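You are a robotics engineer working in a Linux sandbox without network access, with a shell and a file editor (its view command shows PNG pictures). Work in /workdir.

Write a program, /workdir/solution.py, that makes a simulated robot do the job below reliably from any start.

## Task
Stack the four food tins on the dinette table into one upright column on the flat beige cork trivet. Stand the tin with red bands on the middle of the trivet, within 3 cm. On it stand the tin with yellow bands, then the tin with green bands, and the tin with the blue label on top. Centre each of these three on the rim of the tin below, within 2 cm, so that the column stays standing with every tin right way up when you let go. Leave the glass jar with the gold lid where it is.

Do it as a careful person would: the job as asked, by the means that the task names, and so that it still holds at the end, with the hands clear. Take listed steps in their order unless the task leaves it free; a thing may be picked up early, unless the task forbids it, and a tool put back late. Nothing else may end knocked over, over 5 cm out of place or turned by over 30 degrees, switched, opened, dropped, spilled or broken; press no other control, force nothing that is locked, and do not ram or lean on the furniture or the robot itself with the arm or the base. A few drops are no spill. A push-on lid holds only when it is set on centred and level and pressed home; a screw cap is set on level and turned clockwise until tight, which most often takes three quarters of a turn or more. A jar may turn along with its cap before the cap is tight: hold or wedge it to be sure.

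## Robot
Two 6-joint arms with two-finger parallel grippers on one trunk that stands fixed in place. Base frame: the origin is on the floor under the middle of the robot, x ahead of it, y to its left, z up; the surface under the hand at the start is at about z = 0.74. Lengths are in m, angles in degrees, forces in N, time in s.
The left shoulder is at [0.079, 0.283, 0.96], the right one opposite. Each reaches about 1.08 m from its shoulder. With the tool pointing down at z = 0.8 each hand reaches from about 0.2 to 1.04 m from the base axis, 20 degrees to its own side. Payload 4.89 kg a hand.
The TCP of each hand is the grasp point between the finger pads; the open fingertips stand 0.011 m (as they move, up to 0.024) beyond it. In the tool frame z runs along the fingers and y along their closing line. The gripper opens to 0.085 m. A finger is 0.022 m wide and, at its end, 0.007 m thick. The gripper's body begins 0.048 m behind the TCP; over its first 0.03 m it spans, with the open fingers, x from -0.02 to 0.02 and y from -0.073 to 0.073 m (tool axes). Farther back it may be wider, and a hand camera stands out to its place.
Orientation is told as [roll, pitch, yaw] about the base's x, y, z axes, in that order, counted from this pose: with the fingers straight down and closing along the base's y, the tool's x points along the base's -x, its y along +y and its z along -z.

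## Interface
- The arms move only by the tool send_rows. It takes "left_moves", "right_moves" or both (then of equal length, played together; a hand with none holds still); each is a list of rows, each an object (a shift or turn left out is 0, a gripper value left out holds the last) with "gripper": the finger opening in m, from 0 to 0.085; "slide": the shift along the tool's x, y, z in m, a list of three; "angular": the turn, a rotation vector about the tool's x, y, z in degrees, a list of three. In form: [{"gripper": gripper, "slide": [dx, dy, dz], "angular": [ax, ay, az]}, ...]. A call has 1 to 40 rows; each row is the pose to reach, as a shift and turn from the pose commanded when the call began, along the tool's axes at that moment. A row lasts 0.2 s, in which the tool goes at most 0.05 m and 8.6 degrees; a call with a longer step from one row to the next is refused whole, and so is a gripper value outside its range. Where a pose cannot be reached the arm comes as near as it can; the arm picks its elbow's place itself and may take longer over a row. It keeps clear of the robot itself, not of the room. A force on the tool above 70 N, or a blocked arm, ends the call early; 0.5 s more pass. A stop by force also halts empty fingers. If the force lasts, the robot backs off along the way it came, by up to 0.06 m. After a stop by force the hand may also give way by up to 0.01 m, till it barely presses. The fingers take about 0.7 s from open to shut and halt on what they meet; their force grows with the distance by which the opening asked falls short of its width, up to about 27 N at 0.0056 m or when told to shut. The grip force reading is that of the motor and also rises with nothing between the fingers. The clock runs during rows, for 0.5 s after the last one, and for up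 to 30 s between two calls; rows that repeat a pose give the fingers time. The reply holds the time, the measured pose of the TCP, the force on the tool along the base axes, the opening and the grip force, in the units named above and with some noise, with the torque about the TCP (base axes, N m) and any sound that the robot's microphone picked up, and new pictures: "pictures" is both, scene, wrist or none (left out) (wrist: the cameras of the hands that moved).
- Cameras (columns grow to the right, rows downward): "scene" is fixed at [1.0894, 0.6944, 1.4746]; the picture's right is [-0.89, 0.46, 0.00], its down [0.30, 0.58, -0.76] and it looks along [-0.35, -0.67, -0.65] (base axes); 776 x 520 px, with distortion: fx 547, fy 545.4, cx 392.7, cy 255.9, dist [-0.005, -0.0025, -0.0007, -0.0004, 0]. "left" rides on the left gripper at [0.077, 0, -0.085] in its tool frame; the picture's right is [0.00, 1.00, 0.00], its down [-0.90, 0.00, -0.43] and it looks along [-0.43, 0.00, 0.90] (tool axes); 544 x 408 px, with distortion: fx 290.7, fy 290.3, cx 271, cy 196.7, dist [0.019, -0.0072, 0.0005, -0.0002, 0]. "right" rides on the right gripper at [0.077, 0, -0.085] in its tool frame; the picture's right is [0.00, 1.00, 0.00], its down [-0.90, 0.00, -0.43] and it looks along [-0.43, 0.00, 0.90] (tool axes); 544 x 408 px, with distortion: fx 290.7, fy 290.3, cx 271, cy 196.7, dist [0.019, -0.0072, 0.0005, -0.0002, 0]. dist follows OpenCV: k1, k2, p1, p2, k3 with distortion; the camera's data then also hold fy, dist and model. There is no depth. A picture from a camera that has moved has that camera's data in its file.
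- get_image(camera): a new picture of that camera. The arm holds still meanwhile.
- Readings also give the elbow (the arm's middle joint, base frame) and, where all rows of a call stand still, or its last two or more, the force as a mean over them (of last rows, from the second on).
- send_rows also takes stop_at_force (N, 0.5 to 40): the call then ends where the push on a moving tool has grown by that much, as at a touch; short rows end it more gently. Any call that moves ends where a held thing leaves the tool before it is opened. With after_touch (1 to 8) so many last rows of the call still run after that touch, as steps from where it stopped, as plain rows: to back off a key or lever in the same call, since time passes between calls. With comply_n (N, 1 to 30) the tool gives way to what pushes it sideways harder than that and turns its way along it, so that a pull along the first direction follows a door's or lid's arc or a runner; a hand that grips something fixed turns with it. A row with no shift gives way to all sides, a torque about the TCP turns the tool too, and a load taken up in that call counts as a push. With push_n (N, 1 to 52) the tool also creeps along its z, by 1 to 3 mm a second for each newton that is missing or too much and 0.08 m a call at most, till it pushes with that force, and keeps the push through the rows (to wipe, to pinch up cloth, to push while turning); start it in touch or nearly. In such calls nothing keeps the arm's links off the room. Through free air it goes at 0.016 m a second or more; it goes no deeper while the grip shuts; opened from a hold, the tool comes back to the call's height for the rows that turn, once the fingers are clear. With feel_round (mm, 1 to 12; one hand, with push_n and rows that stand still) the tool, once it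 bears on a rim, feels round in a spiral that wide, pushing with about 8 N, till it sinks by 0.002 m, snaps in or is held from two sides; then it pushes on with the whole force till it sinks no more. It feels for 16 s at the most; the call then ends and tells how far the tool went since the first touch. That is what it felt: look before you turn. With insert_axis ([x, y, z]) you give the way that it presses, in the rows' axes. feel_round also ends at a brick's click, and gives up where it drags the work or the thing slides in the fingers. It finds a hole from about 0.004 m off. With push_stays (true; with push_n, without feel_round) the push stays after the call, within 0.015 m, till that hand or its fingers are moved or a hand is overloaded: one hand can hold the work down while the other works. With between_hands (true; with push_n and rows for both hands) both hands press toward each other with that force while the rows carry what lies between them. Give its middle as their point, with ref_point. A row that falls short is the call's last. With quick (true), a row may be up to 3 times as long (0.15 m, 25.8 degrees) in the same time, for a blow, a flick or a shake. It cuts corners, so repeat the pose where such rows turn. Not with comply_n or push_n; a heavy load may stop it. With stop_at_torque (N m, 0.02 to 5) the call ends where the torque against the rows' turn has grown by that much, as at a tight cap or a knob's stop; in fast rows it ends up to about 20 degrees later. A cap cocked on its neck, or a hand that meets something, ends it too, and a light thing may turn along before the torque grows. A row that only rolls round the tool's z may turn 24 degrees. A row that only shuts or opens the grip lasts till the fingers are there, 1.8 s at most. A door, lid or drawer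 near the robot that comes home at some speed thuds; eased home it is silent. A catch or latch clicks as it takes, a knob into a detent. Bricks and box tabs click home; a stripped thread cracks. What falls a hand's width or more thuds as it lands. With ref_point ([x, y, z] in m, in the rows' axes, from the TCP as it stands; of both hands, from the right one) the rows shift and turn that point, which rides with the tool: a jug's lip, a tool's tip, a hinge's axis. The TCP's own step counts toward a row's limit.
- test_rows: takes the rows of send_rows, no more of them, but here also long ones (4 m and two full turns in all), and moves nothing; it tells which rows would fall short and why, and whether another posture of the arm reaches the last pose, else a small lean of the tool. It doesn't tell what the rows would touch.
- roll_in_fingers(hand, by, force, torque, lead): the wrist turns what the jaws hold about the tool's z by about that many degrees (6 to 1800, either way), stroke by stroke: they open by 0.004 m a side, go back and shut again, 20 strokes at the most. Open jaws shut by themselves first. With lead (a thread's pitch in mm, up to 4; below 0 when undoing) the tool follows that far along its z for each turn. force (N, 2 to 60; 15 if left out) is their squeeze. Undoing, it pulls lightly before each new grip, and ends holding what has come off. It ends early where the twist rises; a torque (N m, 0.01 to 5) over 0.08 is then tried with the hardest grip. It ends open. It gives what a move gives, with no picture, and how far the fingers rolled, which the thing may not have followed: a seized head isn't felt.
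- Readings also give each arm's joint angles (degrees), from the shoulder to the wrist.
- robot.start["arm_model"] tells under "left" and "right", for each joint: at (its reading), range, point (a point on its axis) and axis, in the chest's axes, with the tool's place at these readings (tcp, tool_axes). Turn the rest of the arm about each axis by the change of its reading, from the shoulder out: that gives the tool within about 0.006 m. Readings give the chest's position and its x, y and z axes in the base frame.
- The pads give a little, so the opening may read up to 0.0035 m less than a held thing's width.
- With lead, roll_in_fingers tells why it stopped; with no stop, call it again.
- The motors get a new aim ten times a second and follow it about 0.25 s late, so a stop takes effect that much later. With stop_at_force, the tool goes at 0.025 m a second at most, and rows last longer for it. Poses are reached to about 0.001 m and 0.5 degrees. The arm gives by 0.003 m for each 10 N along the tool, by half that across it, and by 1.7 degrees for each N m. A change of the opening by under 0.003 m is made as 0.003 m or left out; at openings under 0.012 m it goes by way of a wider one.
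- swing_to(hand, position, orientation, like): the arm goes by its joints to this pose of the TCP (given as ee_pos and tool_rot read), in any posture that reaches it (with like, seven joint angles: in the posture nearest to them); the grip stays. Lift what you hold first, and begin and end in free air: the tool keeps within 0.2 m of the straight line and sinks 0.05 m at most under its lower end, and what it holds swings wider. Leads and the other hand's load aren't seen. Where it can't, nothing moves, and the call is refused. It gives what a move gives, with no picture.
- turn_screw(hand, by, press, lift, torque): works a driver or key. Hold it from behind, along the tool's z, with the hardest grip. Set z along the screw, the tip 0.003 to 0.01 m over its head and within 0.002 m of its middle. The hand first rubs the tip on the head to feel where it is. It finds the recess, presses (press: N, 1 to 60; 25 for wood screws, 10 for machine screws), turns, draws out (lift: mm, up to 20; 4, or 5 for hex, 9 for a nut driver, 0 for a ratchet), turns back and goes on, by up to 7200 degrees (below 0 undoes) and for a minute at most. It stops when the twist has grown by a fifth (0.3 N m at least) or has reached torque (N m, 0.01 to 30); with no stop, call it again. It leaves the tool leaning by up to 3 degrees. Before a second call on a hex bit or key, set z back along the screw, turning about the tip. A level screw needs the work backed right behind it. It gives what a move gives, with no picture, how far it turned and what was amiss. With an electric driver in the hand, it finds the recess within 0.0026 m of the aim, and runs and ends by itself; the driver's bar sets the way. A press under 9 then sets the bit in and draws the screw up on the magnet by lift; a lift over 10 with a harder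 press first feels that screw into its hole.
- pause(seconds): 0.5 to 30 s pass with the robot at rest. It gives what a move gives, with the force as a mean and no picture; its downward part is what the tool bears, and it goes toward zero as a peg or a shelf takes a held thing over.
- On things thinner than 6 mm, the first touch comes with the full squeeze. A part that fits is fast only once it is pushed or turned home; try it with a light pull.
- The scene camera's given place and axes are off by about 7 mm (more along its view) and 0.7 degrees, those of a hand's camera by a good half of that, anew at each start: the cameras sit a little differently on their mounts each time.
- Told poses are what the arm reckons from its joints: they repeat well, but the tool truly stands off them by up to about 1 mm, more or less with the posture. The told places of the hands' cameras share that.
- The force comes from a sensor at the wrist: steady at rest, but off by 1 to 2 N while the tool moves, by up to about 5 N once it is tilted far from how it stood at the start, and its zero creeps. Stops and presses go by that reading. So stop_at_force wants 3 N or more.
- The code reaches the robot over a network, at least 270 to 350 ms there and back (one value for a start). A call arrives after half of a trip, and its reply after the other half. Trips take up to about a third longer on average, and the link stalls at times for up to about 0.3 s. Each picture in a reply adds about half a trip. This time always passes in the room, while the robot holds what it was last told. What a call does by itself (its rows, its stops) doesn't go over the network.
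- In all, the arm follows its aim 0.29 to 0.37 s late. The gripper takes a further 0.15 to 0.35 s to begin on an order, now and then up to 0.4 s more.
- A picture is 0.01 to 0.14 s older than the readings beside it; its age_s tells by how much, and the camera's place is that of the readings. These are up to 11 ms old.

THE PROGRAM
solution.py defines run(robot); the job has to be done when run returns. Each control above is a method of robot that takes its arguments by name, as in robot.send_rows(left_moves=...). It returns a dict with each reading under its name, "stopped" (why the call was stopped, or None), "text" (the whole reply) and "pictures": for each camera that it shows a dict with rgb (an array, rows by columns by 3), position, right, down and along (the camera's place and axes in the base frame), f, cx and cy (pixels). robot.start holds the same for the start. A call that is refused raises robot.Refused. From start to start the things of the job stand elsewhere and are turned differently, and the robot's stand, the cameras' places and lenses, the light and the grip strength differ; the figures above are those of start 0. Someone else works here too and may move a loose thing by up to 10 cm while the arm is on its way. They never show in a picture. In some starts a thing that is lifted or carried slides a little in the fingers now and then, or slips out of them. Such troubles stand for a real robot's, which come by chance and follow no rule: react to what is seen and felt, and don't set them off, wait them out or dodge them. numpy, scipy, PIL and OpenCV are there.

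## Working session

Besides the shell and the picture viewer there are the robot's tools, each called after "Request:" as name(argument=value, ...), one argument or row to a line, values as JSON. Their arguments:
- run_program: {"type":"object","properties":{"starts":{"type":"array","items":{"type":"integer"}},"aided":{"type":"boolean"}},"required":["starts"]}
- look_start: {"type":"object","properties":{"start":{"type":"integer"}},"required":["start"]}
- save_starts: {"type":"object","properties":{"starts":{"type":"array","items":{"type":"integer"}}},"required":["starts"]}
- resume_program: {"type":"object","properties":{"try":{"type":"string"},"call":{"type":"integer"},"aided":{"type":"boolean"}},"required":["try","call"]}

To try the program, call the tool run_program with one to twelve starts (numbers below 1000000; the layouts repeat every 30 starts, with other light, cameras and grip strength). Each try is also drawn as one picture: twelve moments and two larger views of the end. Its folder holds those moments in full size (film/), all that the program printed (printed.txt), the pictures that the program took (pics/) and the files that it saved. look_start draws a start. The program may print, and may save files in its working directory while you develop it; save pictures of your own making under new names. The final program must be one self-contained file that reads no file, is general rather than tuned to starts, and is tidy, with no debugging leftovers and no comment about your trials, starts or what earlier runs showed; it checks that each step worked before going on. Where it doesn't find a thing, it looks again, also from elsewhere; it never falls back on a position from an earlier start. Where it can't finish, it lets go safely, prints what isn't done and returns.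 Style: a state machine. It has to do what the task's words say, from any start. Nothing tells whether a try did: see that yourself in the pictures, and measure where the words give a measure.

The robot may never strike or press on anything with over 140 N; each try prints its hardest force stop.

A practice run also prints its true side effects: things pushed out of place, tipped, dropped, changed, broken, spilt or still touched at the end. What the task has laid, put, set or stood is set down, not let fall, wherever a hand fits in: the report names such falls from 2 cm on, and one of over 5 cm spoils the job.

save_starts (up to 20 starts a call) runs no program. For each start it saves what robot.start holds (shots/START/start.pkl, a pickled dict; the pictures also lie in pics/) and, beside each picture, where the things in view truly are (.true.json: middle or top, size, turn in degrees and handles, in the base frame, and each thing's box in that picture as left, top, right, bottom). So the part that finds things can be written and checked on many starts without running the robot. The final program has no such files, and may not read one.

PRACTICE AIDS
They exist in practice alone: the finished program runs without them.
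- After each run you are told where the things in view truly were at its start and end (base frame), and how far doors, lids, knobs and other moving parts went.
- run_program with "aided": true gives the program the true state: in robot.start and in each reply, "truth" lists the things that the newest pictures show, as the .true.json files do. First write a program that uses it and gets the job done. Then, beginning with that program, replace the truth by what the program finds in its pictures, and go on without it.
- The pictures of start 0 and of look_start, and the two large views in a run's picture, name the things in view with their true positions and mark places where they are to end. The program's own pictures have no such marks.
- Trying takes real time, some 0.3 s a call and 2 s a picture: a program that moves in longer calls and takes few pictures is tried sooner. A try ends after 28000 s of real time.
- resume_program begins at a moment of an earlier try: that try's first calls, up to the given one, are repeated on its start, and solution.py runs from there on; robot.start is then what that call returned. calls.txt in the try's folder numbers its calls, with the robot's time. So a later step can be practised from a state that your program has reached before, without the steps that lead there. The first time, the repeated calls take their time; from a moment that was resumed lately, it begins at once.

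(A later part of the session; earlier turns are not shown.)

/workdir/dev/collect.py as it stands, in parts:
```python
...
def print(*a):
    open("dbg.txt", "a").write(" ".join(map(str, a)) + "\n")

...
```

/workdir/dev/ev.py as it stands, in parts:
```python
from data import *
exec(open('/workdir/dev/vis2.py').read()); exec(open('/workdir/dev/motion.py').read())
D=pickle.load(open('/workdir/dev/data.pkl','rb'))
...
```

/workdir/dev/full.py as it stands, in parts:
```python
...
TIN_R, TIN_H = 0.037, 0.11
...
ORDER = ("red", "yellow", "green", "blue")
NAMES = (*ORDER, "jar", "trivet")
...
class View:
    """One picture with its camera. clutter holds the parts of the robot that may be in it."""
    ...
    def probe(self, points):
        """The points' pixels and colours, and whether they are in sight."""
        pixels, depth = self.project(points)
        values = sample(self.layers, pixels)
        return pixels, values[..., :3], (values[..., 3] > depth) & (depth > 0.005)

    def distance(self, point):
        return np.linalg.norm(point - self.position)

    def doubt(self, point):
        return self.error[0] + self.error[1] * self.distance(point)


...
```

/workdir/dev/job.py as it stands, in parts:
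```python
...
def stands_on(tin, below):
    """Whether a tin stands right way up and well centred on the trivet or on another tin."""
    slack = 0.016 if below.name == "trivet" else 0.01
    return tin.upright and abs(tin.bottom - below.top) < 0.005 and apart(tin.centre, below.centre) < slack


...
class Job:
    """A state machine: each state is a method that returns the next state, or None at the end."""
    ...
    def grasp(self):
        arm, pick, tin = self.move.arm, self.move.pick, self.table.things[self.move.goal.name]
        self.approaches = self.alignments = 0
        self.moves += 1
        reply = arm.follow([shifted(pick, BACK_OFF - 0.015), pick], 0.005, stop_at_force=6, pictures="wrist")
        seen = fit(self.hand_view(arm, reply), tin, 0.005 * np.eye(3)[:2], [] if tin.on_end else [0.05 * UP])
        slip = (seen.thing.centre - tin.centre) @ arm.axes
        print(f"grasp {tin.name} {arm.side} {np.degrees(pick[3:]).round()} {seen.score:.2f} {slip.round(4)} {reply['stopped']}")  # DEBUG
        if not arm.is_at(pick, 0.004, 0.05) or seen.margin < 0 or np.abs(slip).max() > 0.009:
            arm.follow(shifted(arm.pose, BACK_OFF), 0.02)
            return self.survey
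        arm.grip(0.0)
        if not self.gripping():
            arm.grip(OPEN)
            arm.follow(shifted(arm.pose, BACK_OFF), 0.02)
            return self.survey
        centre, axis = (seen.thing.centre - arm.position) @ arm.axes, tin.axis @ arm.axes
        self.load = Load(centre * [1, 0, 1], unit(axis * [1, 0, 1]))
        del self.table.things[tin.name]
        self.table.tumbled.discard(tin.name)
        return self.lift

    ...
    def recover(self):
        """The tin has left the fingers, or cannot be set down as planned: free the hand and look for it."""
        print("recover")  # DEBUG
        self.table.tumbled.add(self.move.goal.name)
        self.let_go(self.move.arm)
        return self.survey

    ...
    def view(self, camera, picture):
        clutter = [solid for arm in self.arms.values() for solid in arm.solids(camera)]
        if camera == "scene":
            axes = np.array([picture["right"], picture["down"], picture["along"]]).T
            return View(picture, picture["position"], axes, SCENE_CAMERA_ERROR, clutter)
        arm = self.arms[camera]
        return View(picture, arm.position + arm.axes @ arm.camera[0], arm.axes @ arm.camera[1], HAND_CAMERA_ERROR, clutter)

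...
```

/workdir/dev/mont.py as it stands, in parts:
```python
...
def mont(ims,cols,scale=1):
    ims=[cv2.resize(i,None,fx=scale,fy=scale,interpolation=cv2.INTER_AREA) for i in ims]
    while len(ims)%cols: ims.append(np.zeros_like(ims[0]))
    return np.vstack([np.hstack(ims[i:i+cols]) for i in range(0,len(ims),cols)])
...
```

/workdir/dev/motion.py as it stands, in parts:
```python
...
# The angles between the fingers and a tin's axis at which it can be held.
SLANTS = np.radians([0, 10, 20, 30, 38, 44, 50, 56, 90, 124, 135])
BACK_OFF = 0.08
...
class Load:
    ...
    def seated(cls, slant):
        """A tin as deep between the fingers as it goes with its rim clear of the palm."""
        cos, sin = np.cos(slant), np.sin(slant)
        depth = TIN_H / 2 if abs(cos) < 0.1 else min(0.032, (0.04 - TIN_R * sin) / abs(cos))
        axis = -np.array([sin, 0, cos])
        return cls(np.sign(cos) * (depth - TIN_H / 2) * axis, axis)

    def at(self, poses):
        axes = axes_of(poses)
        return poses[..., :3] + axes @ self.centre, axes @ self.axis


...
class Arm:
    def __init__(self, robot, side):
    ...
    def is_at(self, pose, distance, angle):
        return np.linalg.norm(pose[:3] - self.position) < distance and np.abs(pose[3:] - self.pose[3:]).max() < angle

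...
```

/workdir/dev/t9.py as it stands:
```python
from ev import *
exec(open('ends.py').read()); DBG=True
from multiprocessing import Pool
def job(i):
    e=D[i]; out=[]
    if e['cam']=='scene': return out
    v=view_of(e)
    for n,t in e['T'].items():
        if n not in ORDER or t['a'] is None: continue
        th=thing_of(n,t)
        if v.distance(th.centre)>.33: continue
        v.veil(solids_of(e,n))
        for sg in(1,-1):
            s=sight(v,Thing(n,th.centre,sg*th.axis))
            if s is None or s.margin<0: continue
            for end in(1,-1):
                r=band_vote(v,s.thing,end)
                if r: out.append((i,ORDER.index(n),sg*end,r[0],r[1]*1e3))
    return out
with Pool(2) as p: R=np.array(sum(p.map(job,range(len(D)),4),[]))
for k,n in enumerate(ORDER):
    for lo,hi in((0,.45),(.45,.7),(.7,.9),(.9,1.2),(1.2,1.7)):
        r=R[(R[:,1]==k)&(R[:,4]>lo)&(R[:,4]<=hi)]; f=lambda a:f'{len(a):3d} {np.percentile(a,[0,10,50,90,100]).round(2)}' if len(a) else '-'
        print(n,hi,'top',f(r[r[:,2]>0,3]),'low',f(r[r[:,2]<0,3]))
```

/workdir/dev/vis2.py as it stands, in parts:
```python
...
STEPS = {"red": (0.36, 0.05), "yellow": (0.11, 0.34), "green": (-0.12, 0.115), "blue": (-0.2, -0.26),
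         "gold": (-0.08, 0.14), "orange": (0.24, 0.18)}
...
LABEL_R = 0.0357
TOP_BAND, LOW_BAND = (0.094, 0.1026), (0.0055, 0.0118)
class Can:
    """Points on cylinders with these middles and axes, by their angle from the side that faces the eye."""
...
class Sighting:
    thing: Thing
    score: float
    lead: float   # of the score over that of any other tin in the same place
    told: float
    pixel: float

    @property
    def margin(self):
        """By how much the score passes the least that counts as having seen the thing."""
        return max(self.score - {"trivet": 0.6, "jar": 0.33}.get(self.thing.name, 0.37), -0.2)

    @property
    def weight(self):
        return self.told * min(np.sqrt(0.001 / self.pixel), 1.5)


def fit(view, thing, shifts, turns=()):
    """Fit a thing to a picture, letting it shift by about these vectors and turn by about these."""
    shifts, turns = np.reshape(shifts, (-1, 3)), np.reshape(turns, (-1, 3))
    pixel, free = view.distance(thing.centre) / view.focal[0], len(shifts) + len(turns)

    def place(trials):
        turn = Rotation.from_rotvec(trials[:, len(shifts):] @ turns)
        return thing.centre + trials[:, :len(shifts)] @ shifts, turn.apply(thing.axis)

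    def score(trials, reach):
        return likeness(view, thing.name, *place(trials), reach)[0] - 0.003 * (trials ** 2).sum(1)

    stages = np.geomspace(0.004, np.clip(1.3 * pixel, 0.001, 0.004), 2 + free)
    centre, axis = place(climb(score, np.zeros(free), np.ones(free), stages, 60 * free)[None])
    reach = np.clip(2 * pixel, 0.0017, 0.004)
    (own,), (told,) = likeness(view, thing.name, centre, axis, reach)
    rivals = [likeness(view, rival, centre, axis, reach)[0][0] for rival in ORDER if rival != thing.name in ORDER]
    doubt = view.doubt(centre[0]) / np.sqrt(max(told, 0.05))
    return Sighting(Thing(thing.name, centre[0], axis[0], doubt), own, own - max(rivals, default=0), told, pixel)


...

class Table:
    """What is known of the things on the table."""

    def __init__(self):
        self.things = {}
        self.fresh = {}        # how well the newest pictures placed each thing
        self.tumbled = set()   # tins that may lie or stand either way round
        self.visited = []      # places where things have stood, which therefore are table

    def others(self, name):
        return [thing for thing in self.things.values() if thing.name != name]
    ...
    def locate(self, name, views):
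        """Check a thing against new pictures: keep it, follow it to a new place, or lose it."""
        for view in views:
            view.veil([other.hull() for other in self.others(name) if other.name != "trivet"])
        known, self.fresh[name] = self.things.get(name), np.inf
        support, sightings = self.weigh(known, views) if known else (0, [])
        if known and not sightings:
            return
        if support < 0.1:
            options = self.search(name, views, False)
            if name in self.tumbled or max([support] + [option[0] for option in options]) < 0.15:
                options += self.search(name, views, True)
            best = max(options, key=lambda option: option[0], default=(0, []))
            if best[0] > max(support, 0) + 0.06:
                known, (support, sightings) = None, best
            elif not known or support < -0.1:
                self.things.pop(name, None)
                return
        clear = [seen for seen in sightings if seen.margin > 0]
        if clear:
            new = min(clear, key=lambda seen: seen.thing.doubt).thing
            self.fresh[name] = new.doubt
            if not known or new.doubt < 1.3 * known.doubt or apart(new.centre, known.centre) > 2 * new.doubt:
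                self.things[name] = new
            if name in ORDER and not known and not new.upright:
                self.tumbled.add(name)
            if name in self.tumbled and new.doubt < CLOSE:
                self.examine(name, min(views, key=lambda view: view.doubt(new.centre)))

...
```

```bash
cd /workdir/dev && cat > ends.py <<'EOF'
def band_vote(view, tin, sign):
    """Whether the band at one end of a tin is the top one (1) or the bottom one (-1); near 0 if unclear."""
    can, step = Can(tin.centre[None], sign * tin.axis[None], view.position, TIN_H), 0.00025
    angles = 0.65 * can.limb[0, 0] * np.linspace(-1, 1, 15)
    pixels, colours, seen = view.probe(can.at(LABEL_R, angles[:, None], 0.088 + step * np.arange(112)))
    pixels, colours = pixels[seen[:, :80].all(1)], colours[seen[:, :80].all(1)]
    if len(colours) < 5:
        return 0.0
    tint = -np.diff(colours[:, :64]) @ STEPS[tin.name] * (-1 if tin.name == "blue" else 1)
    peak = 20 + tint[:, 20:].argmax(1)[:, None]
    half = (tint[:, 20:].max(1) + tint[:, :36].min(1))[:, None] / 2
    border = (np.arange(64) * (np.arange(64) < peak) * (tint < half)).max(1)
    wide, narrow = np.diff(TOP_BAND)[0], np.diff(LOW_BAND)[0]
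    label, band, between, metal = (np.exp(colours[np.arange(len(colours)), border + round(offset / step)])
                                   for offset in (-0.0015, narrow / 2, (wide + narrow) / 2, wide + 0.002))
    if tin.name == "blue":
        votes = np.tanh(np.log(band.sum(-1) / label.sum(-1)) / 0.2)
    else:
        to_band, to_metal = (np.linalg.norm(between - other, axis=-1) for other in (band, metal))
        votes = np.clip(1 - 2.5 * to_band / (to_band + to_metal + 1e-9), -1, 1)
    grain = step / np.median(np.linalg.norm(np.diff(pixels, axis=1), axis=-1))
    if DBG: return np.median(votes),grain
    return np.median(votes) * np.clip(2.2 - grain / 0.0005, 0, 1)
EOF
export OMP_NUM_THREADS=1 OPENBLAS_NUM_THREADS=1; python3 t9.py
```

```text
red 0.45 top  52 [-0.52 -0.16  0.9   0.95  0.96] low  19 [-1.   -1.   -1.   -1.   -0.77]
red 0.7 top  46 [0.48 0.62 0.82 0.91 0.93] low  32 [-1.   -1.   -0.88 -0.8  -0.77]
red 0.9 top  18 [0.26 0.32 0.48 0.61 0.67] low  23 [-1.   -0.99 -0.85 -0.72 -0.65]
red 1.2 top   2 [-0.06 -0.05 -0.02  0.01  0.02] low  34 [-1.   -0.92 -0.81 -0.65 -0.61]
red 1.7 top   4 [0.04 0.04 0.06 0.12 0.14] low  22 [-0.8  -0.69 -0.62 -0.56 -0.53]
yellow 0.45 top  66 [0.33 0.72 0.88 0.97 0.98] low -
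yellow 0.7 top  36 [0.52 0.66 0.83 0.88 0.94] low  33 [-1.   -1.   -1.   -1.   -0.96]
yellow 0.9 top  32 [0.17 0.37 0.6  0.81 0.89] low   2 [-0.93 -0.92 -0.9  -0.87 -0.87]
yellow 1.2 top  15 [-1.   -0.94  0.2   0.4   0.5 ] low  65 [-1.   -1.   -0.95 -0.83 -0.7 ]
yellow 1.7 top  13 [-0.75  0.05  0.13  0.54  0.68] low  36 [-0.95 -0.88 -0.76 -0.63 -0.54]
green 0.45 top  65 [-0.4   0.24  0.91  0.95  0.96] low  17 [-1.   -1.   -1.   -1.   -0.94]
green 0.7 top  45 [0.29 0.52 0.78 0.89 0.91] low  38 [-1.   -1.   -1.   -0.83 -0.78]
green 0.9 top  25 [0.31 0.33 0.49 0.61 0.68] low  21 [-1.   -1.   -0.88 -0.74 -0.73]
green 1.2 top  12 [0.   0.05 0.17 0.34 0.36] low  38 [-1.   -0.95 -0.81 -0.62 -0.52]
green 1.7 top   6 [-0.14 -0.09  0.07  0.17  0.19] low  36 [-0.9  -0.8  -0.65 -0.5  -0.46]
blue 0.45 top  40 [-0.96  0.97  1.    1.    1.  ] low   4 [-0.99 -0.99 -0.99 -0.99 -0.99]
blue 0.7 top  44 [0.92 0.99 1.   1.   1.  ] low  39 [-1.   -1.   -1.   -0.99 -0.99]
blue 0.9 top  20 [0.99 0.99 1.   1.   1.  ] low  17 [-1.   -0.99 -0.99 -0.99 -0.99]
blue 1.2 top  12 [0.92 0.93 1.   1.   1.  ] low  29 [-1.   -0.99 -0.99 -0.71 -0.28]
blue 1.7 top   6 [0.99 0.99 0.99 1.   1.  ] low  21 [-0.98 -0.93 -0.79  0.21  0.33]
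```

```bash
cd /workdir/dev && sed -i 's/(wide + narrow) \/ 2, wide/(wide + narrow) \/ 2 - 0.0003, wide/' ends.py && cat >> t9.py <<'EOF'
bad=R[(R[:,4]<.9)&(R[:,2]*R[:,3]<.15)]; ims=[]; seen=set()
for r in bad:
    if (r[0],r[1]) in seen or len(ims)==12: continue
    seen.add((r[0],r[1])); e=D[int(r[0])]; im=e['pic']['rgb'][:,:,::-1].copy(); cv2.putText(im,f"{ORDER[int(r[1])]} {r[2:].round(2)} {e['held']}",(5,20),0,.7,(0,255,0),2); ims.append(im)
print(len(bad)); cv2.imwrite('a.png',mont(ims,4,.6))
EOF
export OMP_NUM_THREADS=1 OPENBLAS_NUM_THREADS=1; python3 t9.py | grep -v " 1.7 "
```

```text
red 0.45 top  52 [-0.44 -0.05  0.9   0.95  0.98] low  19 [-1.   -1.   -0.94 -0.78 -0.42]
red 0.7 top  46 [0.6  0.73 0.88 0.94 0.96] low  32 [-1.   -0.86 -0.73 -0.66 -0.62]
red 0.9 top  18 [0.42 0.47 0.62 0.74 0.79] low  23 [-0.98 -0.85 -0.72 -0.63 -0.59]
red 1.2 top   2 [0.12 0.12 0.14 0.16 0.17] low  34 [-0.9  -0.83 -0.69 -0.55 -0.5 ]
yellow 0.45 top  66 [0.44 0.76 0.9  0.97 0.99] low -
yellow 0.7 top  36 [0.67 0.78 0.87 0.93 0.95] low  33 [-1.   -1.   -1.   -0.8  -0.68]
yellow 0.9 top  32 [0.36 0.55 0.75 0.89 0.94] low   2 [-0.74 -0.74 -0.72 -0.71 -0.71]
yellow 1.2 top  15 [-1.   -0.96  0.38  0.57  0.63] low  65 [-1.   -0.96 -0.79 -0.69 -0.58]
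green 0.45 top  65 [-0.4   0.31  0.92  0.95  0.96] low  17 [-1.   -1.   -0.97 -0.83 -0.79]
green 0.7 top  45 [0.51 0.63 0.87 0.93 0.96] low  38 [-1.   -1.   -0.88 -0.76 -0.69]
green 0.9 top  25 [0.49 0.51 0.65 0.72 0.79] low  21 [-1.   -0.99 -0.8  -0.67 -0.62]
green 1.2 top  12 [0.16 0.19 0.34 0.51 0.55] low  38 [-0.99 -0.86 -0.71 -0.51 -0.44]
blue 0.45 top  40 [-0.96  0.97  1.    1.    1.  ] low   4 [-0.99 -0.99 -0.99 -0.99 -0.99]
blue 0.7 top  44 [0.92 0.99 1.   1.   1.  ] low  39 [-1.   -1.   -1.   -0.99 -0.99]
blue 0.9 top  20 [0.99 0.99 1.   1.   1.  ] low  17 [-1.   -0.99 -0.99 -0.99 -0.99]
blue 1.2 top  12 [0.92 0.93 1.   1.   1.  ] low  29 [-1.   -0.99 -0.99 -0.71 -0.28]
20
```

View /workdir/dev/a.png

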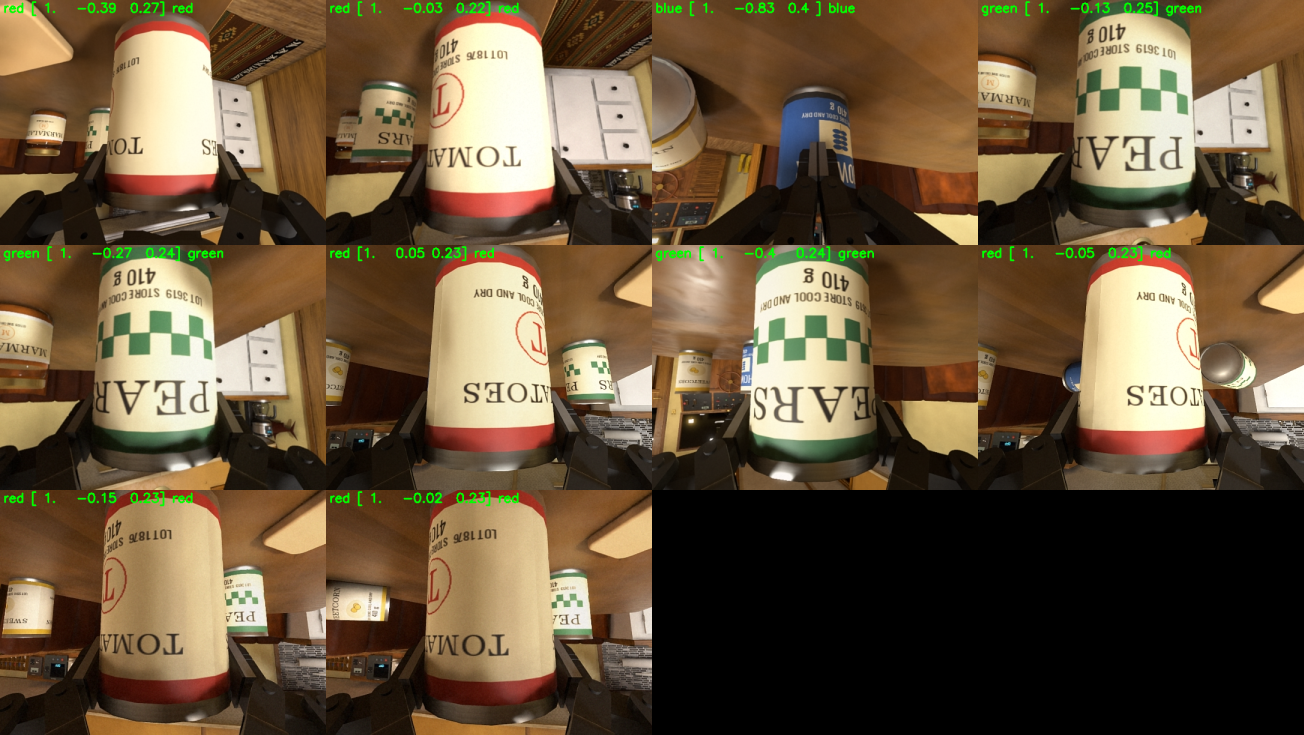

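```bash
cd /workdir/dev && python3 - <<'EOF'
s=open('ends.py').read()
s=s.replace('''(np.exp(colours[np.arange(len(colours)), border + round(offset / step)])''','''(colours[np.arange(len(colours)), border + round(offset / step)]''')
s=s.replace("np.tanh(np.log(band.sum(-1) / label.sum(-1)) / 0.2)","np.tanh((band - label).mean(-1) / 0.2)")
s=s.replace("(np.linalg.norm(between - other, axis=-1) for other in (band, metal))","(np.linalg.norm((between - other) @ shadowless, axis=-1) for other in (band, metal))")
s=s.replace("    else:\n","    else:\n        shadowless = np.eye(3) - (0.15 if tin.name == \"yellow\" else 0.28)\n")
open('ends.py','w').write(s)
EOF
export OMP_NUM_THREADS=1 OPENBLAS_NUM_THREADS=1; python3 t9.py | grep -v " 1.7 "
```

```text
red 0.45 top  52 [0.36 0.61 0.92 0.95 0.95] low  19 [-1.   -1.   -0.99 -0.79 -0.69]
red 0.7 top  46 [0.64 0.73 0.88 0.93 0.94] low  32 [-1.   -1.   -0.85 -0.71 -0.64]
red 0.9 top  18 [0.44 0.5  0.59 0.67 0.76] low  23 [-1.   -1.   -0.91 -0.61 -0.49]
red 1.2 top   2 [0.01 0.02 0.06 0.1  0.11] low  34 [-1.   -0.99 -0.79 -0.64 -0.56]
yellow 0.45 top  66 [0.62 0.79 0.9  0.96 0.98] low -
yellow 0.7 top  36 [0.5  0.54 0.79 0.88 0.93] low  33 [-1.   -1.   -0.76 -0.56 -0.46]
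yellow 0.9 top  32 [0.11 0.24 0.69 0.82 0.91] low   2 [-0.44 -0.44 -0.43 -0.42 -0.41]
yellow 1.2 top  15 [-1.   -0.88  0.26  0.37  0.57] low  65 [-0.77 -0.71 -0.56 -0.45 -0.28]
green 0.45 top  65 [-0.28  0.53  0.93  0.95  0.97] low  17 [-1.   -1.   -1.   -0.91 -0.84]
green 0.7 top  45 [0.18 0.68 0.84 0.9  0.94] low  38 [-1.   -1.   -1.   -0.85 -0.75]
green 0.9 top  25 [0.28 0.36 0.61 0.7  0.76] low  21 [-1.   -1.   -0.85 -0.69 -0.59]
green 1.2 top  12 [-0.07  0.01  0.18  0.4   0.52] low  38 [-1.   -0.86 -0.76 -0.55 -0.4 ]
blue 0.45 top  40 [-0.97  0.96  1.    1.    1.  ] low   4 [-0.99 -0.99 -0.99 -0.99 -0.99]
blue 0.7 top  44 [0.94 0.99 1.   1.   1.  ] low  39 [-1.   -1.   -1.   -0.99 -0.99]
blue 0.9 top  20 [0.99 0.99 1.   1.   1.  ] low  17 [-1.   -0.99 -0.99 -0.99 -0.99]
blue 1.2 top  12 [0.93 0.95 1.   1.   1.  ] low  29 [-0.99 -0.99 -0.98 -0.74 -0.42]
9
```

```bash
cd /workdir/dev && python3 - <<'EOF'
s=open('vis1.py').read()
s=s.replace('''        return self.error[0] + self.error[1] * self.distance(point)
''','''        """How far off a point of known height may be placed; the flatter the line of sight, the farther."""
        steepness = max((self.position[2] - point[2]) / self.distance(point), 0.15)
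        return (self.error[0] + self.error[1] * self.distance(point)) * 0.75 / steepness
''')
open('vis1.py','w').write(s)
e=open('ends.py').read().replace("    if DBG: return np.median(votes),grain\n","")
s=open('vis2.py').read()
s=s.replace("class Table:",e+"\n\nclass Table:")
s=s.replace("self.tumbled = set()   # tins that may lie or stand either way round","self.tumbled = {}      # for tins that have fallen, how much speaks for their axis pointing to the top")
a=s.index("            if name in ORDER and not known and not new.upright"); 
s=s[:a]+'''            if name in ORDER and not known and (name in self.tumbled or not new.upright):
                self.tumbled[name] = 0.2 * new.upright
            nearest = min(clear, key=lambda seen: seen.pixel)
            self.examine(nearest.view, nearest.thing)

    def examine(self, view, seen, weight=1):
        """Tell by its bands which end of a fallen tin is the top; returns whether it was as supposed."""
        if seen.name not in self.tumbled:
            return True
        belief = self.tumbled[seen.name] + weight * (band_vote(view, seen, 1) - band_vote(view, seen, -1))
        self.tumbled[seen.name] = min(abs(belief), 2)
        if belief < 0:
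            self.things[seen.name].axis = -self.things[seen.name].axis
        return belief >= 0
'''
s=s.replace('''    told: float
    pixel: float
''','''    told: float
    view: View

    @property
    def pixel(self):
        return self.view.distance(self.thing.centre) / self.view.focal[0]
''').replace("default=0), told, pixel)","default=0), told, view)")
open('vis2.py','w').write(s)
s=open('motion.py').read()
s=s.replace("90, 124, 135])","90, -90, -124, -135])").replace("(0.04 - TIN_R * sin)","(0.04 - TIN_R * abs(sin))")
open('motion.py','w').write(s)
s=open('job.py').read()
s=s.replace('''    slack = 0.016 if below.name == "trivet" else 0.01
''','''    slack = (0.016 if below.name == "trivet" else 0.01) + sum(max(thing.doubt - 0.004, 0) for thing in (tin, below))
''')
s=s.replace('''        if not arm.is_at(pick, 0.004, 0.05) or seen.margin < 0 or np.abs(slip).max() > 0.009:
''','''        between = arm.is_at(pick, 0.004, 0.05) and seen.margin > 0 and np.abs(slip).max() < 0.009
        if not between or not self.table.examine(seen.view, seen.thing, 2):
''')
s=s.replace("        self.table.tumbled.discard(tin.name)\n","")
s=s.replace("        self.table.tumbled.add(self.move.goal.name)\n","""        self.table.tumbled[self.move.goal.name] = 0
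        for thing in self.table.things.values():
            thing.doubt = max(thing.doubt, 0.007)
""")
s='\n'.join(l for l in s.split('\n') if not ('# DEBUG' in l and ('"  seen"' in l or 'print("recover")' in l)))
s=s.replace("""{reply['stopped']}")  # DEBUG""","""{bool(reply['stopped'])}")  # DEBUG""")
open('job.py','w').write(s)
EOF
cat > dbg.py <<'EOF'


import pickle as _pk, copy as _cp, time as _tm, builtins as _b
def print(*a):
    line = " ".join(map(str, a)); open("dbg.txt", "a").write(line + "\n")
    if line.startswith(("Done", "Not done", "lost", "Traceback")): _b.print(line[:200])
_vi = View.__init__
def _init(self, picture, *a, **k):
    _vi(self, picture, *a, **k); self.meta = {q: picture[q] for q in ("f", "fy", "cx", "cy", "dist") if q in picture}
View.__init__ = _init
View.__getstate__ = lambda v: (dict(v.meta, rgb=cv2.imencode(".png", v.rgb.astype(np.uint8))[1]), v.position, v.axes, v.error, v.clutter)
def _set(v, s): s[0]["rgb"] = cv2.imdecode(s[0]["rgb"], 1); View.__init__(v, *s)
View.__setstate__ = _set
def _show(t): return f"{t.name[:2]}={','.join(map(str, (t.centre*1e3).round().astype(int)))}{'' if t.upright or t.name == 'trivet' else t.axis.round(2)}~{t.doubt*1e3:.0f}"
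_n, _calls = [0], [0]
_obs = Job.observe
def _observe(self, views):
    _n[0] += 1
    plain = lambda th: {n: (t.centre, t.axis, t.doubt) for n, t in th.items()}
    _pk.dump(dict(views=[v.__getstate__() for v in views], things=plain(self.table.things), tumbled=dict(self.table.tumbled), visited=self.table.visited,
                  arms={s: (a.position, a.axes, a.pose) for s, a in self.arms.items()}), open(f"obs{_n[0]:03d}.pkl", "wb"))
    _obs(self, views)
    print(f"  obs{_n[0]}", *[_show(self.table.things[n]) + f"/{self.table.fresh[n]*1e3:.0f}" for n in NAMES if n in self.table.things], {k: round(float(v), 1) for k, v in self.table.tumbled.items()} or "")
Job.observe = _observe
def _wrap(name):
    f = getattr(Job, name)
    def g(self):
        t = _tm.process_time(); r = f(self); m = self.move
        extra = f"{m.goal.name} {m.arm.side} c={m.cost:.2f} {np.degrees(m.pick[3:]).round()} -> {m.support or _show(m.goal)}" if m and name in ("choose",) else ""
        print(f"[{name} {_tm.process_time()-t:.1f}s] {extra}")
        return r
    setattr(Job, name, g)
for _s in "begin search choose approach lift carry recover withdraw finish".split(): _wrap(_s)
EOF
cat > build.sh <<'EOF'
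cd /workdir/dev
cat head.py vis1.py vis2.py motion.py job.py > full.py
if [ "$1" = final ]; then grep -v '# DEBUG' full.py > ../solution.py; else cat full.py dbg.py > ../solution.py; fi
python3 -m py_compile ../solution.py; wc -l ../solution.py
EOF
sh build.sh
```

```text
1250 ../solution.py
```

Request:
run_program(
  starts=[42,43,44,45,46,47,48,60],
)

```text
start 42: the program ran to its end; ended at 464 s after 162 calls; force stops 0; side effects: none; picture: runs/008_start42/film.png
truly, at the start (base frame, m): tomatoes tin middle [0.574, -0.064, 0.795], turned -33.0 degrees; cork trivet middle [0.836, 0.012, 0.746], turned -82.0 degrees; sweetcorn tin middle [1.001, -0.172, 0.795], turned 28.0 degrees; pears tin middle [0.644, 0.211, 0.795], turned 85.0 degrees; chowder tin middle [0.979, 0.096, 0.795], turned 80.0 degrees
truly, at the end (base frame, m): tomatoes tin middle [0.835, 0.014, 0.807], turned -18.0 degrees; cork trivet middle [0.836, 0.012, 0.746], turned -82.0 degrees; sweetcorn tin middle [0.835, 0.014, 0.917], turned 39.0 degrees; pears tin middle [0.836, 0.015, 1.027], turned 65.0 degrees; chowder tin middle [0.834, 0.015, 1.137], turned -112.0 degrees
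lost 0.0123 stopped in row 18 (left hand): the held thing left the tool; the commanded pose is now the measured one
lost 0.0211 stopped in row 12 (left hand): the held thing left the tool; the commanded pose is now the measured one
lost 0.0627 stopped in row 6 (left hand): the held thing left the tool; the commanded pose is now the measured one
lost 0.0103 stopped in row 21 (left hand): the held thing left the tool; the commanded pose is now the measured one
lost 0.0 stopped in row 14 (left hand): the held thing left the tool; the commanded pose is now the measured one
Done: the four tins stand in one column on the trivet. Off centre: red 9 mm, yellow 2 mm, green 3 mm, blue 1 mm.

start 43: the program ran to its end; ended at 234 s after 67 calls; force stops 0; side effects: none; picture: runs/008_start43/film.png
truly, at the start (base frame, m): tomatoes tin middle [0.61, 0.033, 0.795], turned -27.0 degrees; cork trivet middle [0.723, -0.108, 0.746], turned -82.0 degrees; sweetcorn tin middle [0.882, -0.165, 0.795], turned 38.0 degrees; pears tin middle [0.639, 0.247, 0.795], turned -109.0 degrees; chowder tin middle [0.984, 0.069, 0.795], turned 127.0 degrees
truly, at the end (base frame, m): tomatoes tin middle [0.723, -0.106, 0.807], turned -31.0 degrees; cork trivet middle [0.723, -0.108, 0.746], turned -82.0 degrees; sweetcorn tin middle [0.724, -0.106, 0.917], turned 46.0 degrees; pears tin middle [0.723, -0.105, 1.027], turned -133.0 degrees; chowder tin middle [0.723, -0.106, 1.137], turned 70.0 degrees
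Done: the four tins stand in one column on the trivet. Off centre: red 3 mm, yellow 0 mm, green 1 mm, blue 0 mm.

start 44: the program ran to its end; ended at 218 s after 72 calls; force stops 0; side effects: none; picture: runs/008_start44/film.png
truly, at the start (base frame, m): tomatoes tin middle [0.62, 0.189, 0.795], turned 86.0 degrees; cork trivet middle [0.691, -0.038, 0.746], turned -13.0 degrees; sweetcorn tin middle [0.77, -0.151, 0.795], turned -40.0 degrees; pears tin middle [0.753, 0.223, 0.795], turned -64.0 degrees; chowder tin middle [1.057, -0.054, 0.795], turned 12.0 degrees
truly, at the end (base frame, m): tomatoes tin middle [0.685, -0.039, 0.807], turned 73.0 degrees; cork trivet middle [0.691, -0.037, 0.746], turned -13.0 degrees; sweetcorn tin middle [0.686, -0.039, 0.917], turned -70.0 degrees; pears tin middle [0.685, -0.041, 1.027], turned -84.0 degrees; chowder tin middle [0.684, -0.04, 1.137], turned 23.0 degrees
Done: the four tins stand in one column on the trivet. Off centre: red 3 mm, yellow 1 mm, green 1 mm, blue 0 mm.

start 45: the program ran to its end; ended at 188 s after 66 calls; force stops 0; side effects: none; picture: runs/008_start45/film.png
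truly, at the start (base frame, m): tomatoes tin middle [0.457, 0.062, 0.795], turned 95.0 degrees; cork trivet middle [0.67, -0.142, 0.746], turned 115.0 degrees; sweetcorn tin middle [0.793, -0.223, 0.795], turned -112.0 degrees; pears tin middle [0.669, 0.079, 0.795], turned -31.0 degrees; chowder tin middle [0.767, -0.037, 0.795], turned -58.0 degrees; marmalade jar middle [0.863, 0.092, 0.79], turned -45.0 degrees
truly, at the end (base frame, m): tomatoes tin middle [0.666, -0.146, 0.807], turned 68.0 degrees; cork trivet middle [0.67, -0.142, 0.746], turned 115.0 degrees; sweetcorn tin middle [0.667, -0.145, 0.917], turned -115.0 degrees; pears tin middle [0.667, -0.145, 1.027], turned 24.0 degrees; chowder tin middle [0.667, -0.144, 1.137], turned -38.0 degrees
Done: the four tins stand in one column on the trivet. Off centre: red 1 mm, yellow 0 mm, green 3 mm, blue 1 mm.

start 46: the program ran to its end; ended at 334 s after 100 calls; force stops 0; side effects: none; picture: runs/008_start46/film.png
truly, at the start (base frame, m): tomatoes tin middle [0.711, -0.111, 0.795], turned -44.0 degrees; cork trivet middle [0.953, 0.053, 0.746], turned 111.0 degrees; sweetcorn tin middle [0.969, -0.246, 0.795], turned -76.0 degrees; pears tin middle [0.799, 0.156, 0.795], turned -70.0 degrees; chowder tin middle [1.077, -0.127, 0.795], turned -159.0 degrees
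truly, at the end (base frame, m): tomatoes tin middle [0.951, 0.05, 0.807], turned -17.0 degrees; cork trivet middle [0.953, 0.053, 0.746], turned 111.0 degrees; sweetcorn tin middle [0.952, 0.052, 0.917], turned -59.0 degrees; pears tin middle [0.95, 0.051, 1.027], turned -73.0 degrees; chowder tin middle [0.952, 0.051, 1.137], turned -148.0 degrees
Done: the four tins stand in one column on the trivet. Off centre: red 2 mm, yellow 1 mm, green 1 mm, blue 0 mm.

start 47: the program ran to its end; ended at 195 s after 63 calls; force stops 0; side effects: none; picture: runs/008_start47/film.png
truly, at the start (base frame, m): tomatoes tin middle [0.614, -0.088, 0.795], turned -94.0 degrees; cork trivet middle [0.718, -0.018, 0.746], turned -45.0 degrees; sweetcorn tin middle [0.774, -0.15, 0.795], turned -144.0 degrees; pears tin middle [0.795, 0.062, 0.795], turned 123.0 degrees; chowder tin middle [0.931, -0.015, 0.795], turned -86.0 degrees
truly, at the end (base frame, m): tomatoes tin middle [0.715, -0.017, 0.807], turned -94.0 degrees; cork trivet middle [0.718, -0.018, 0.746], turned -45.0 degrees; sweetcorn tin middle [0.716, -0.017, 0.917], turned -152.0 degrees; pears tin middle [0.714, -0.02, 1.027], turned 123.0 degrees; chowder tin middle [0.717, -0.019, 1.137], turned -120.0 degrees
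Done: the four tins stand in one column on the trivet. Off centre: red 5 mm, yellow 1 mm, green 1 mm, blue 1 mm.

start 48: the program ran to its end; ended at 196 s after 63 calls; force stops 0; side effects: none; picture: runs/008_start48/film.png
truly, at the start (base frame, m): tomatoes tin middle [0.525, 0.062, 0.795], turned -110.0 degrees; cork trivet middle [0.764, -0.12, 0.746], turned -14.0 degrees; sweetcorn tin middle [0.949, -0.157, 0.795], turned -151.0 degrees; pears tin middle [0.744, 0.184, 0.795], turned 74.0 degrees; chowder tin middle [0.893, 0.094, 0.795], turned -152.0 degrees
truly, at the end (base frame, m): tomatoes tin middle [0.761, -0.118, 0.807], turned -109.0 degrees; cork trivet middle [0.764, -0.12, 0.746], turned -14.0 degrees; sweetcorn tin middle [0.761, -0.115, 0.917], turned -144.0 degrees; pears tin middle [0.761, -0.115, 1.027], turned 66.0 degrees; chowder tin middle [0.763, -0.117, 1.137], turned 142.0 degrees
Done: the four tins stand in one column on the trivet. Off centre: red 4 mm, yellow 1 mm, green 0 mm, blue 0 mm.

start 60: the program ran to its end; ended at 236 s after 82 calls; force stops 0; side effects: chowder tin1 tipped; picture: runs/008_start60/film.png
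truly, at the start (base frame, m): tomatoes tin middle [0.783, 0.132, 0.795], turned -146.0 degrees; cork trivet middle [0.879, 0.309, 0.746], turned 171.0 degrees; sweetcorn tin middle [1.0, -0.133, 0.795], turned -67.0 degrees; pears tin middle [0.701, 0.267, 0.795], turned 25.0 degrees; chowder tin middle [0.881, 0.071, 0.795], turned -112.0 degrees
truly, at the end (base frame, m): tomatoes tin middle [0.88, 0.307, 0.807], turned -157.0 degrees; cork trivet middle [0.879, 0.309, 0.746], turned 171.0 degrees; sweetcorn tin middle [0.88, 0.307, 0.917], turned -56.0 degrees; pears tin middle [0.88, 0.307, 1.027], turned 28.0 degrees; chowder tin middle [0.935, 0.128, 0.775], turned -73.0 degrees
lost 0.0244 stopped in row 11 (left hand): the held thing left the tool; the commanded pose is now the measured one
Not done: found no way to bring the blue tin onto the column. Not known to be on the column: blue.
```

```bash
cd /workdir; ls; ls dev runs; wc -l dev/head.py dev/vis1.py dev/vis2.py dev/motion.py dev/job.py dev/dbg.py; cat dev/build.sh
```

```text
__pycache__
dev
pics
runs
shots
solution.py
start0
dev:
a.png
aided.py
b.png
build.sh
collect.py
common.py
crops.py
data.pkl
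data.py
dbg.py
ends.py
ev.py
ev1.pkl
ev1.py
ev2.pkl
ev2.py
ev3.pkl
ev3.py
ev4.py
ev5.py
fit_pads.py
full.py
head.py
job.py
m0.png
m12.png
m18.png
m24.png
m6.png
mont.py
motion.py
o5.txt
show.py
stats.py
t1.py
t2.py
t3.py
t4.py
t5.py
t6.py
t7.py
t8.py
t9.py
unwrap.py
view.py
vis1.py
vis1_old.py
vis2.py
vis2_old.py

runs:
003_start5
004_start5
005_start6
006_start10
006_start13
006_start15
006_start22
006_start23
006_start26
006_start33
006_start39
006_start7
006_start8
007_start41
007_start42
008_start42
008_start43
008_start44
008_start45
008_start46
008_start47
008_start48
008_start60
   87 dev/head.py
  107 dev/vis1.py
  347 dev/vis2.py
  228 dev/motion.py
  448 dev/job.py
   33 dev/dbg.py
 1250 total
cd /workdir/dev
cat head.py vis1.py vis2.py motion.py job.py > full.py
if [ "$1" = final ]; then grep -v '# DEBUG' full.py > ../solution.py; else cat full.py dbg.py > ../solution.py; fi
python3 -m py_compile ../solution.py; wc -l ../solution.py
```

```bash
cd /workdir; cat dev/head.py dev/vis1.py
```

```text
import itertools
from dataclasses import dataclass, field

import cv2
import numpy as np
from scipy.spatial import ConvexHull
from scipy.spatial.transform import Rotation

TABLE_Z = 0.74
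TIN_R, TIN_H = 0.037, 0.11
TRIVET_H, JAR_H = 0.012, 0.10
TRIVET_CORNERS = np.array([[-0.070, -0.025], [0.018, -0.042], [0.072, -0.015], [0.066, 0.033], [-0.052, 0.038]])
ORDER = ("red", "yellow", "green", "blue")
NAMES = (*ORDER, "jar", "trivet")
OPEN = 0.085
CLOSE = 0.006  # the doubt about a thing's place after a look from near by
UP = np.array([0.0, 0.0, 1.0])


def unit(v):
    return v / (np.linalg.norm(v, axis=-1, keepdims=True) + 1e-12)


SPHERE = unit(np.array([way for way in itertools.product((-1.0, 0.0, 1.0), repeat=3) if any(way)]))


def level(angle):
    """Level unit vectors at these headings."""
    return np.stack([np.cos(angle), np.sin(angle), np.zeros_like(angle)], -1)


def heading_of(v):
    return np.arctan2(v[..., 1], v[..., 0])


def wrapped(angle):
    return (angle + np.pi) % (2 * np.pi) - np.pi


def apart(a, b):
    """Level distance between points."""
    return np.hypot(a[..., 0] - b[..., 0], a[..., 1] - b[..., 1])


def half_height(axis):
    """Height of a tin's middle over its lowest point."""
    rise = np.minimum(np.abs(axis[..., 2]), 1)
    return TIN_H / 2 * rise + 0.96 * TIN_R * np.sqrt(1 - rise ** 2)


@dataclass
class Thing:
    """A thing's middle, its axis (a tin's points to its lid) and how far off the middle may be."""
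    name: str
    centre: np.ndarray
    axis: np.ndarray = field(default_factory=UP.copy)
    doubt: float = 0.0

    @property
    def upright(self):
        return self.axis[2] > 0.98

    @property
    def on_end(self):
        return abs(self.axis[2]) > 0.98

    @property
    def top(self):
        return self.centre[2] + {"trivet": TRIVET_H / 2, "jar": JAR_H / 2}.get(self.name, half_height(self.axis))

    @property
    def bottom(self):
        return 2 * self.centre[2] - self.top

    def hull(self):
        """Points on the two rims of a tin or the jar."""
        across = unit(np.cross(self.axis, UP + [0.3, 0, 0]))
        rim = TIN_R * level(np.arange(12) * np.pi / 6)[:, :2] @ [across, np.cross(self.axis, across)]
        half = (JAR_H if self.name == "jar" else TIN_H) / 2 * self.axis
        return np.vstack([self.centre + rim + half, self.centre + rim - half])

    def cylinders(self):
        """Upright cylinders (x, y, bottom, top, radius) that hold the thing."""
        radius, shifts = (TIN_R, [0]) if self.on_end else (0.046 if self.name == "trivet" else 0.04, [-0.033, 0, 0.033])
        return [(*(self.centre + shift * self.axis)[:2], self.bottom, self.top, radius + self.doubt / 2)
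                for shift in shifts]


# ---------------------------------------------------------------- cameras

CAMERA_AT = np.array([0.077, 0.0, -0.085])
CAMERA_AXES = unit(np.array([[0, 1, 0], [-0.903, 0, -0.43], [-0.43, 0, 0.903]])).T
# How far off a camera's place (m) and aim (rad) may be.
HAND_CAMERA_ERROR, SCENE_CAMERA_ERROR = (0.002, 0.01), (0.008, 0.014)
# Edges of one open finger's pad, in the tool's axes: (from, to, weight, bounds its pale side).
PAD_EDGES = [((0.011, 0.0439, -0.0256), (0.011, 0.0439, 0.0067), 1.0, True),
             ((0.011, 0.0492, -0.0026), (0.011, 0.0492, -0.0256), 1.0, True),
             ((0.011, 0.0492, -0.0266), (0.011, 0.0439, -0.0266), 0.4, False),
             ((0.007, 0.0492, -0.0265), (0.007, 0.0439, -0.0265), 0.4, True),
             ((0.008, 0.0429, 0.0117), (0.008, 0.0482, 0.0117), 0.4, False),
             ((-0.0105, 0.0425, -0.0246), (-0.0105, 0.0425, 0.0057), 0.7, False)]


class View:
    """One picture with its camera. clutter holds the parts of the robot that may be in it."""

    def __init__(self, picture, position, axes, error=HAND_CAMERA_ERROR, clutter=()):
        self.position, self.axes, self.error, self.clutter = np.asarray(position, float), axes, error, list(clutter)
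        self.focal = np.array([picture["f"], picture.get("fy", picture["f"])], np.float32)
        self.middle = np.array([picture["cx"], picture["cy"]], np.float32)
        self.dist = [float(term) for term in picture.get("dist", np.zeros(4))[:4]]
        self.rgb = np.asarray(picture["rgb"], np.float32)
        self.layers = np.dstack([self.shade(0.7), self.rgb[..., 0]])
        self.veil([])

    def shade(self, blur):
        """The blurred picture in logarithms, so that a step between two colours is the same in any light."""
        return np.log(cv2.GaussianBlur(self.rgb, (0, 0), blur) + 8)

    def project(self, points):
        """Pixels and depths."""
        local = ((points - self.position) @ self.axes).astype(np.float32)
        depth = np.maximum(local[..., 2], 1e-4)
        x, y = (local[..., 0] / depth).clip(-3, 3), (local[..., 1] / depth).clip(-3, 3)
        k1, k2, p1, p2 = self.dist
        r2 = np.minimum(x * x + y * y, 2)
        gain = 1 + r2 * (k1 + k2 * r2)
        return np.stack([x * gain + 2 * p1 * x * y + p2 * (r2 + 2 * x * x),
                         y * gain + 2 * p2 * x * y + p1 * (r2 + 2 * y * y)], -1) * self.focal + self.middle, depth

    def veil(self, solids):
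        """Count what lies behind the robot or these convex solids (each a set of points) as hidden."""
        depths = np.full(self.rgb.shape[:2], 3, np.float32)
        for pixels, depth in sorted(map(self.project, self.clutter + solids), key=lambda solid: -solid[1].mean()):
            if depth.min() > 0.005:
                cv2.fillConvexPoly(depths, cv2.convexHull(pixels.round().astype(np.int32)), float(depth.mean()))
        depths[[0, -1]] = depths[:, [0, -1]] = 0
        self.layers[..., 3] = depths

    def probe(self, points):
        """The points' pixels and colours, and whether they are in sight."""
        pixels, depth = self.project(points)
        values = sample(self.layers, pixels)
        return pixels, values[..., :3], (values[..., 3] > depth) & (depth > 0.005)

    def distance(self, point):
        return np.linalg.norm(point - self.position)

    def doubt(self, point):
        """How far off a point of known height may be placed; the flatter the line of sight, the farther."""
        steepness = max((self.position[2] - point[2]) / self.distance(point), 0.15)
        return (self.error[0] + self.error[1] * self.distance(point)) * 0.75 / steepness


def sample(image, pixels):
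    flat = pixels.reshape(-1, 2)
    rows = np.resize(flat, (-(-len(flat) // 512), 512, 2))
    values = cv2.remap(image, rows, None, cv2.INTER_LINEAR, borderMode=cv2.BORDER_REPLICATE)
    return values.reshape(-1, image.shape[2])[:len(flat)].reshape(*pixels.shape[:-1], -1)


def climb(score, start, spans, stages, count=120):
    """The parameters round start with the best score(candidates, stage), narrowing down stage by stage."""
    random, best = np.random.default_rng(0), np.array(start, float)
    spread = np.diag(np.asarray(spans, float))
    for stage in stages:
        trials = best + np.vstack([np.zeros(len(best)), random.normal(size=(count, len(best))) @ spread])
        elite = trials[np.argsort(-score(trials, stage))[:count // 12]]
        best, away = elite[0], elite - elite[0]
        spread = np.linalg.cholesky(0.7 * away.T @ away / len(elite) + 0.06 * spread.T @ spread).T
    return best


def camera_mount(picture):
    """A hand camera's true place and axes on its tool, from where it shows the open fingers."""
    view = View(picture, CAMERA_AT, CAMERA_AXES)
    edges = [np.linspace(a, b, 9)[::side] * [1, side, 1] for side in (-1, 1) for a, b, _, _ in PAD_EDGES]
    weights, pale = (np.tile([edge[k] for edge in PAD_EDGES], 2)[:, None] for k in (2, 3))

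    def turns(trials):
        return Rotation.from_rotvec(np.outer(trials[:, 3], CAMERA_AXES[:, 2])).as_matrix()

    def score(trials, blur):
        seen = (np.array(edges) - CAMERA_AT - trials[:, None, None, :3]) @ turns(trials)[:, None] + CAMERA_AT
        pixels, shade = view.project(seen)[0], view.shade(blur)
        middle = (pixels[..., 1:, :] + pixels[..., :-1, :]) / 2
        across = unit(np.diff(pixels, axis=-2))[..., ::-1] * np.float32([blur, -blur])
        step = sample(shade, middle - across) - sample(shade, middle + across)
        step = np.where(pale, step.mean(-1), np.linalg.norm(step, axis=-1) / 1.7)
        return (np.tanh(step / 0.4) * weights).mean((1, 2))

    coarse = np.array(list(itertools.product(*[np.linspace(-0.011, 0.011, 19)] * 3, [0])))
    best = climb(score, coarse[score(coarse, 2).argmax()], [0.001, 0.001, 0.001, 0.007], [2, 1, 1, 1, 1, 1])
    return CAMERA_AT + best[:3], turns(best[None])[0] @ CAMERA_AXES
```

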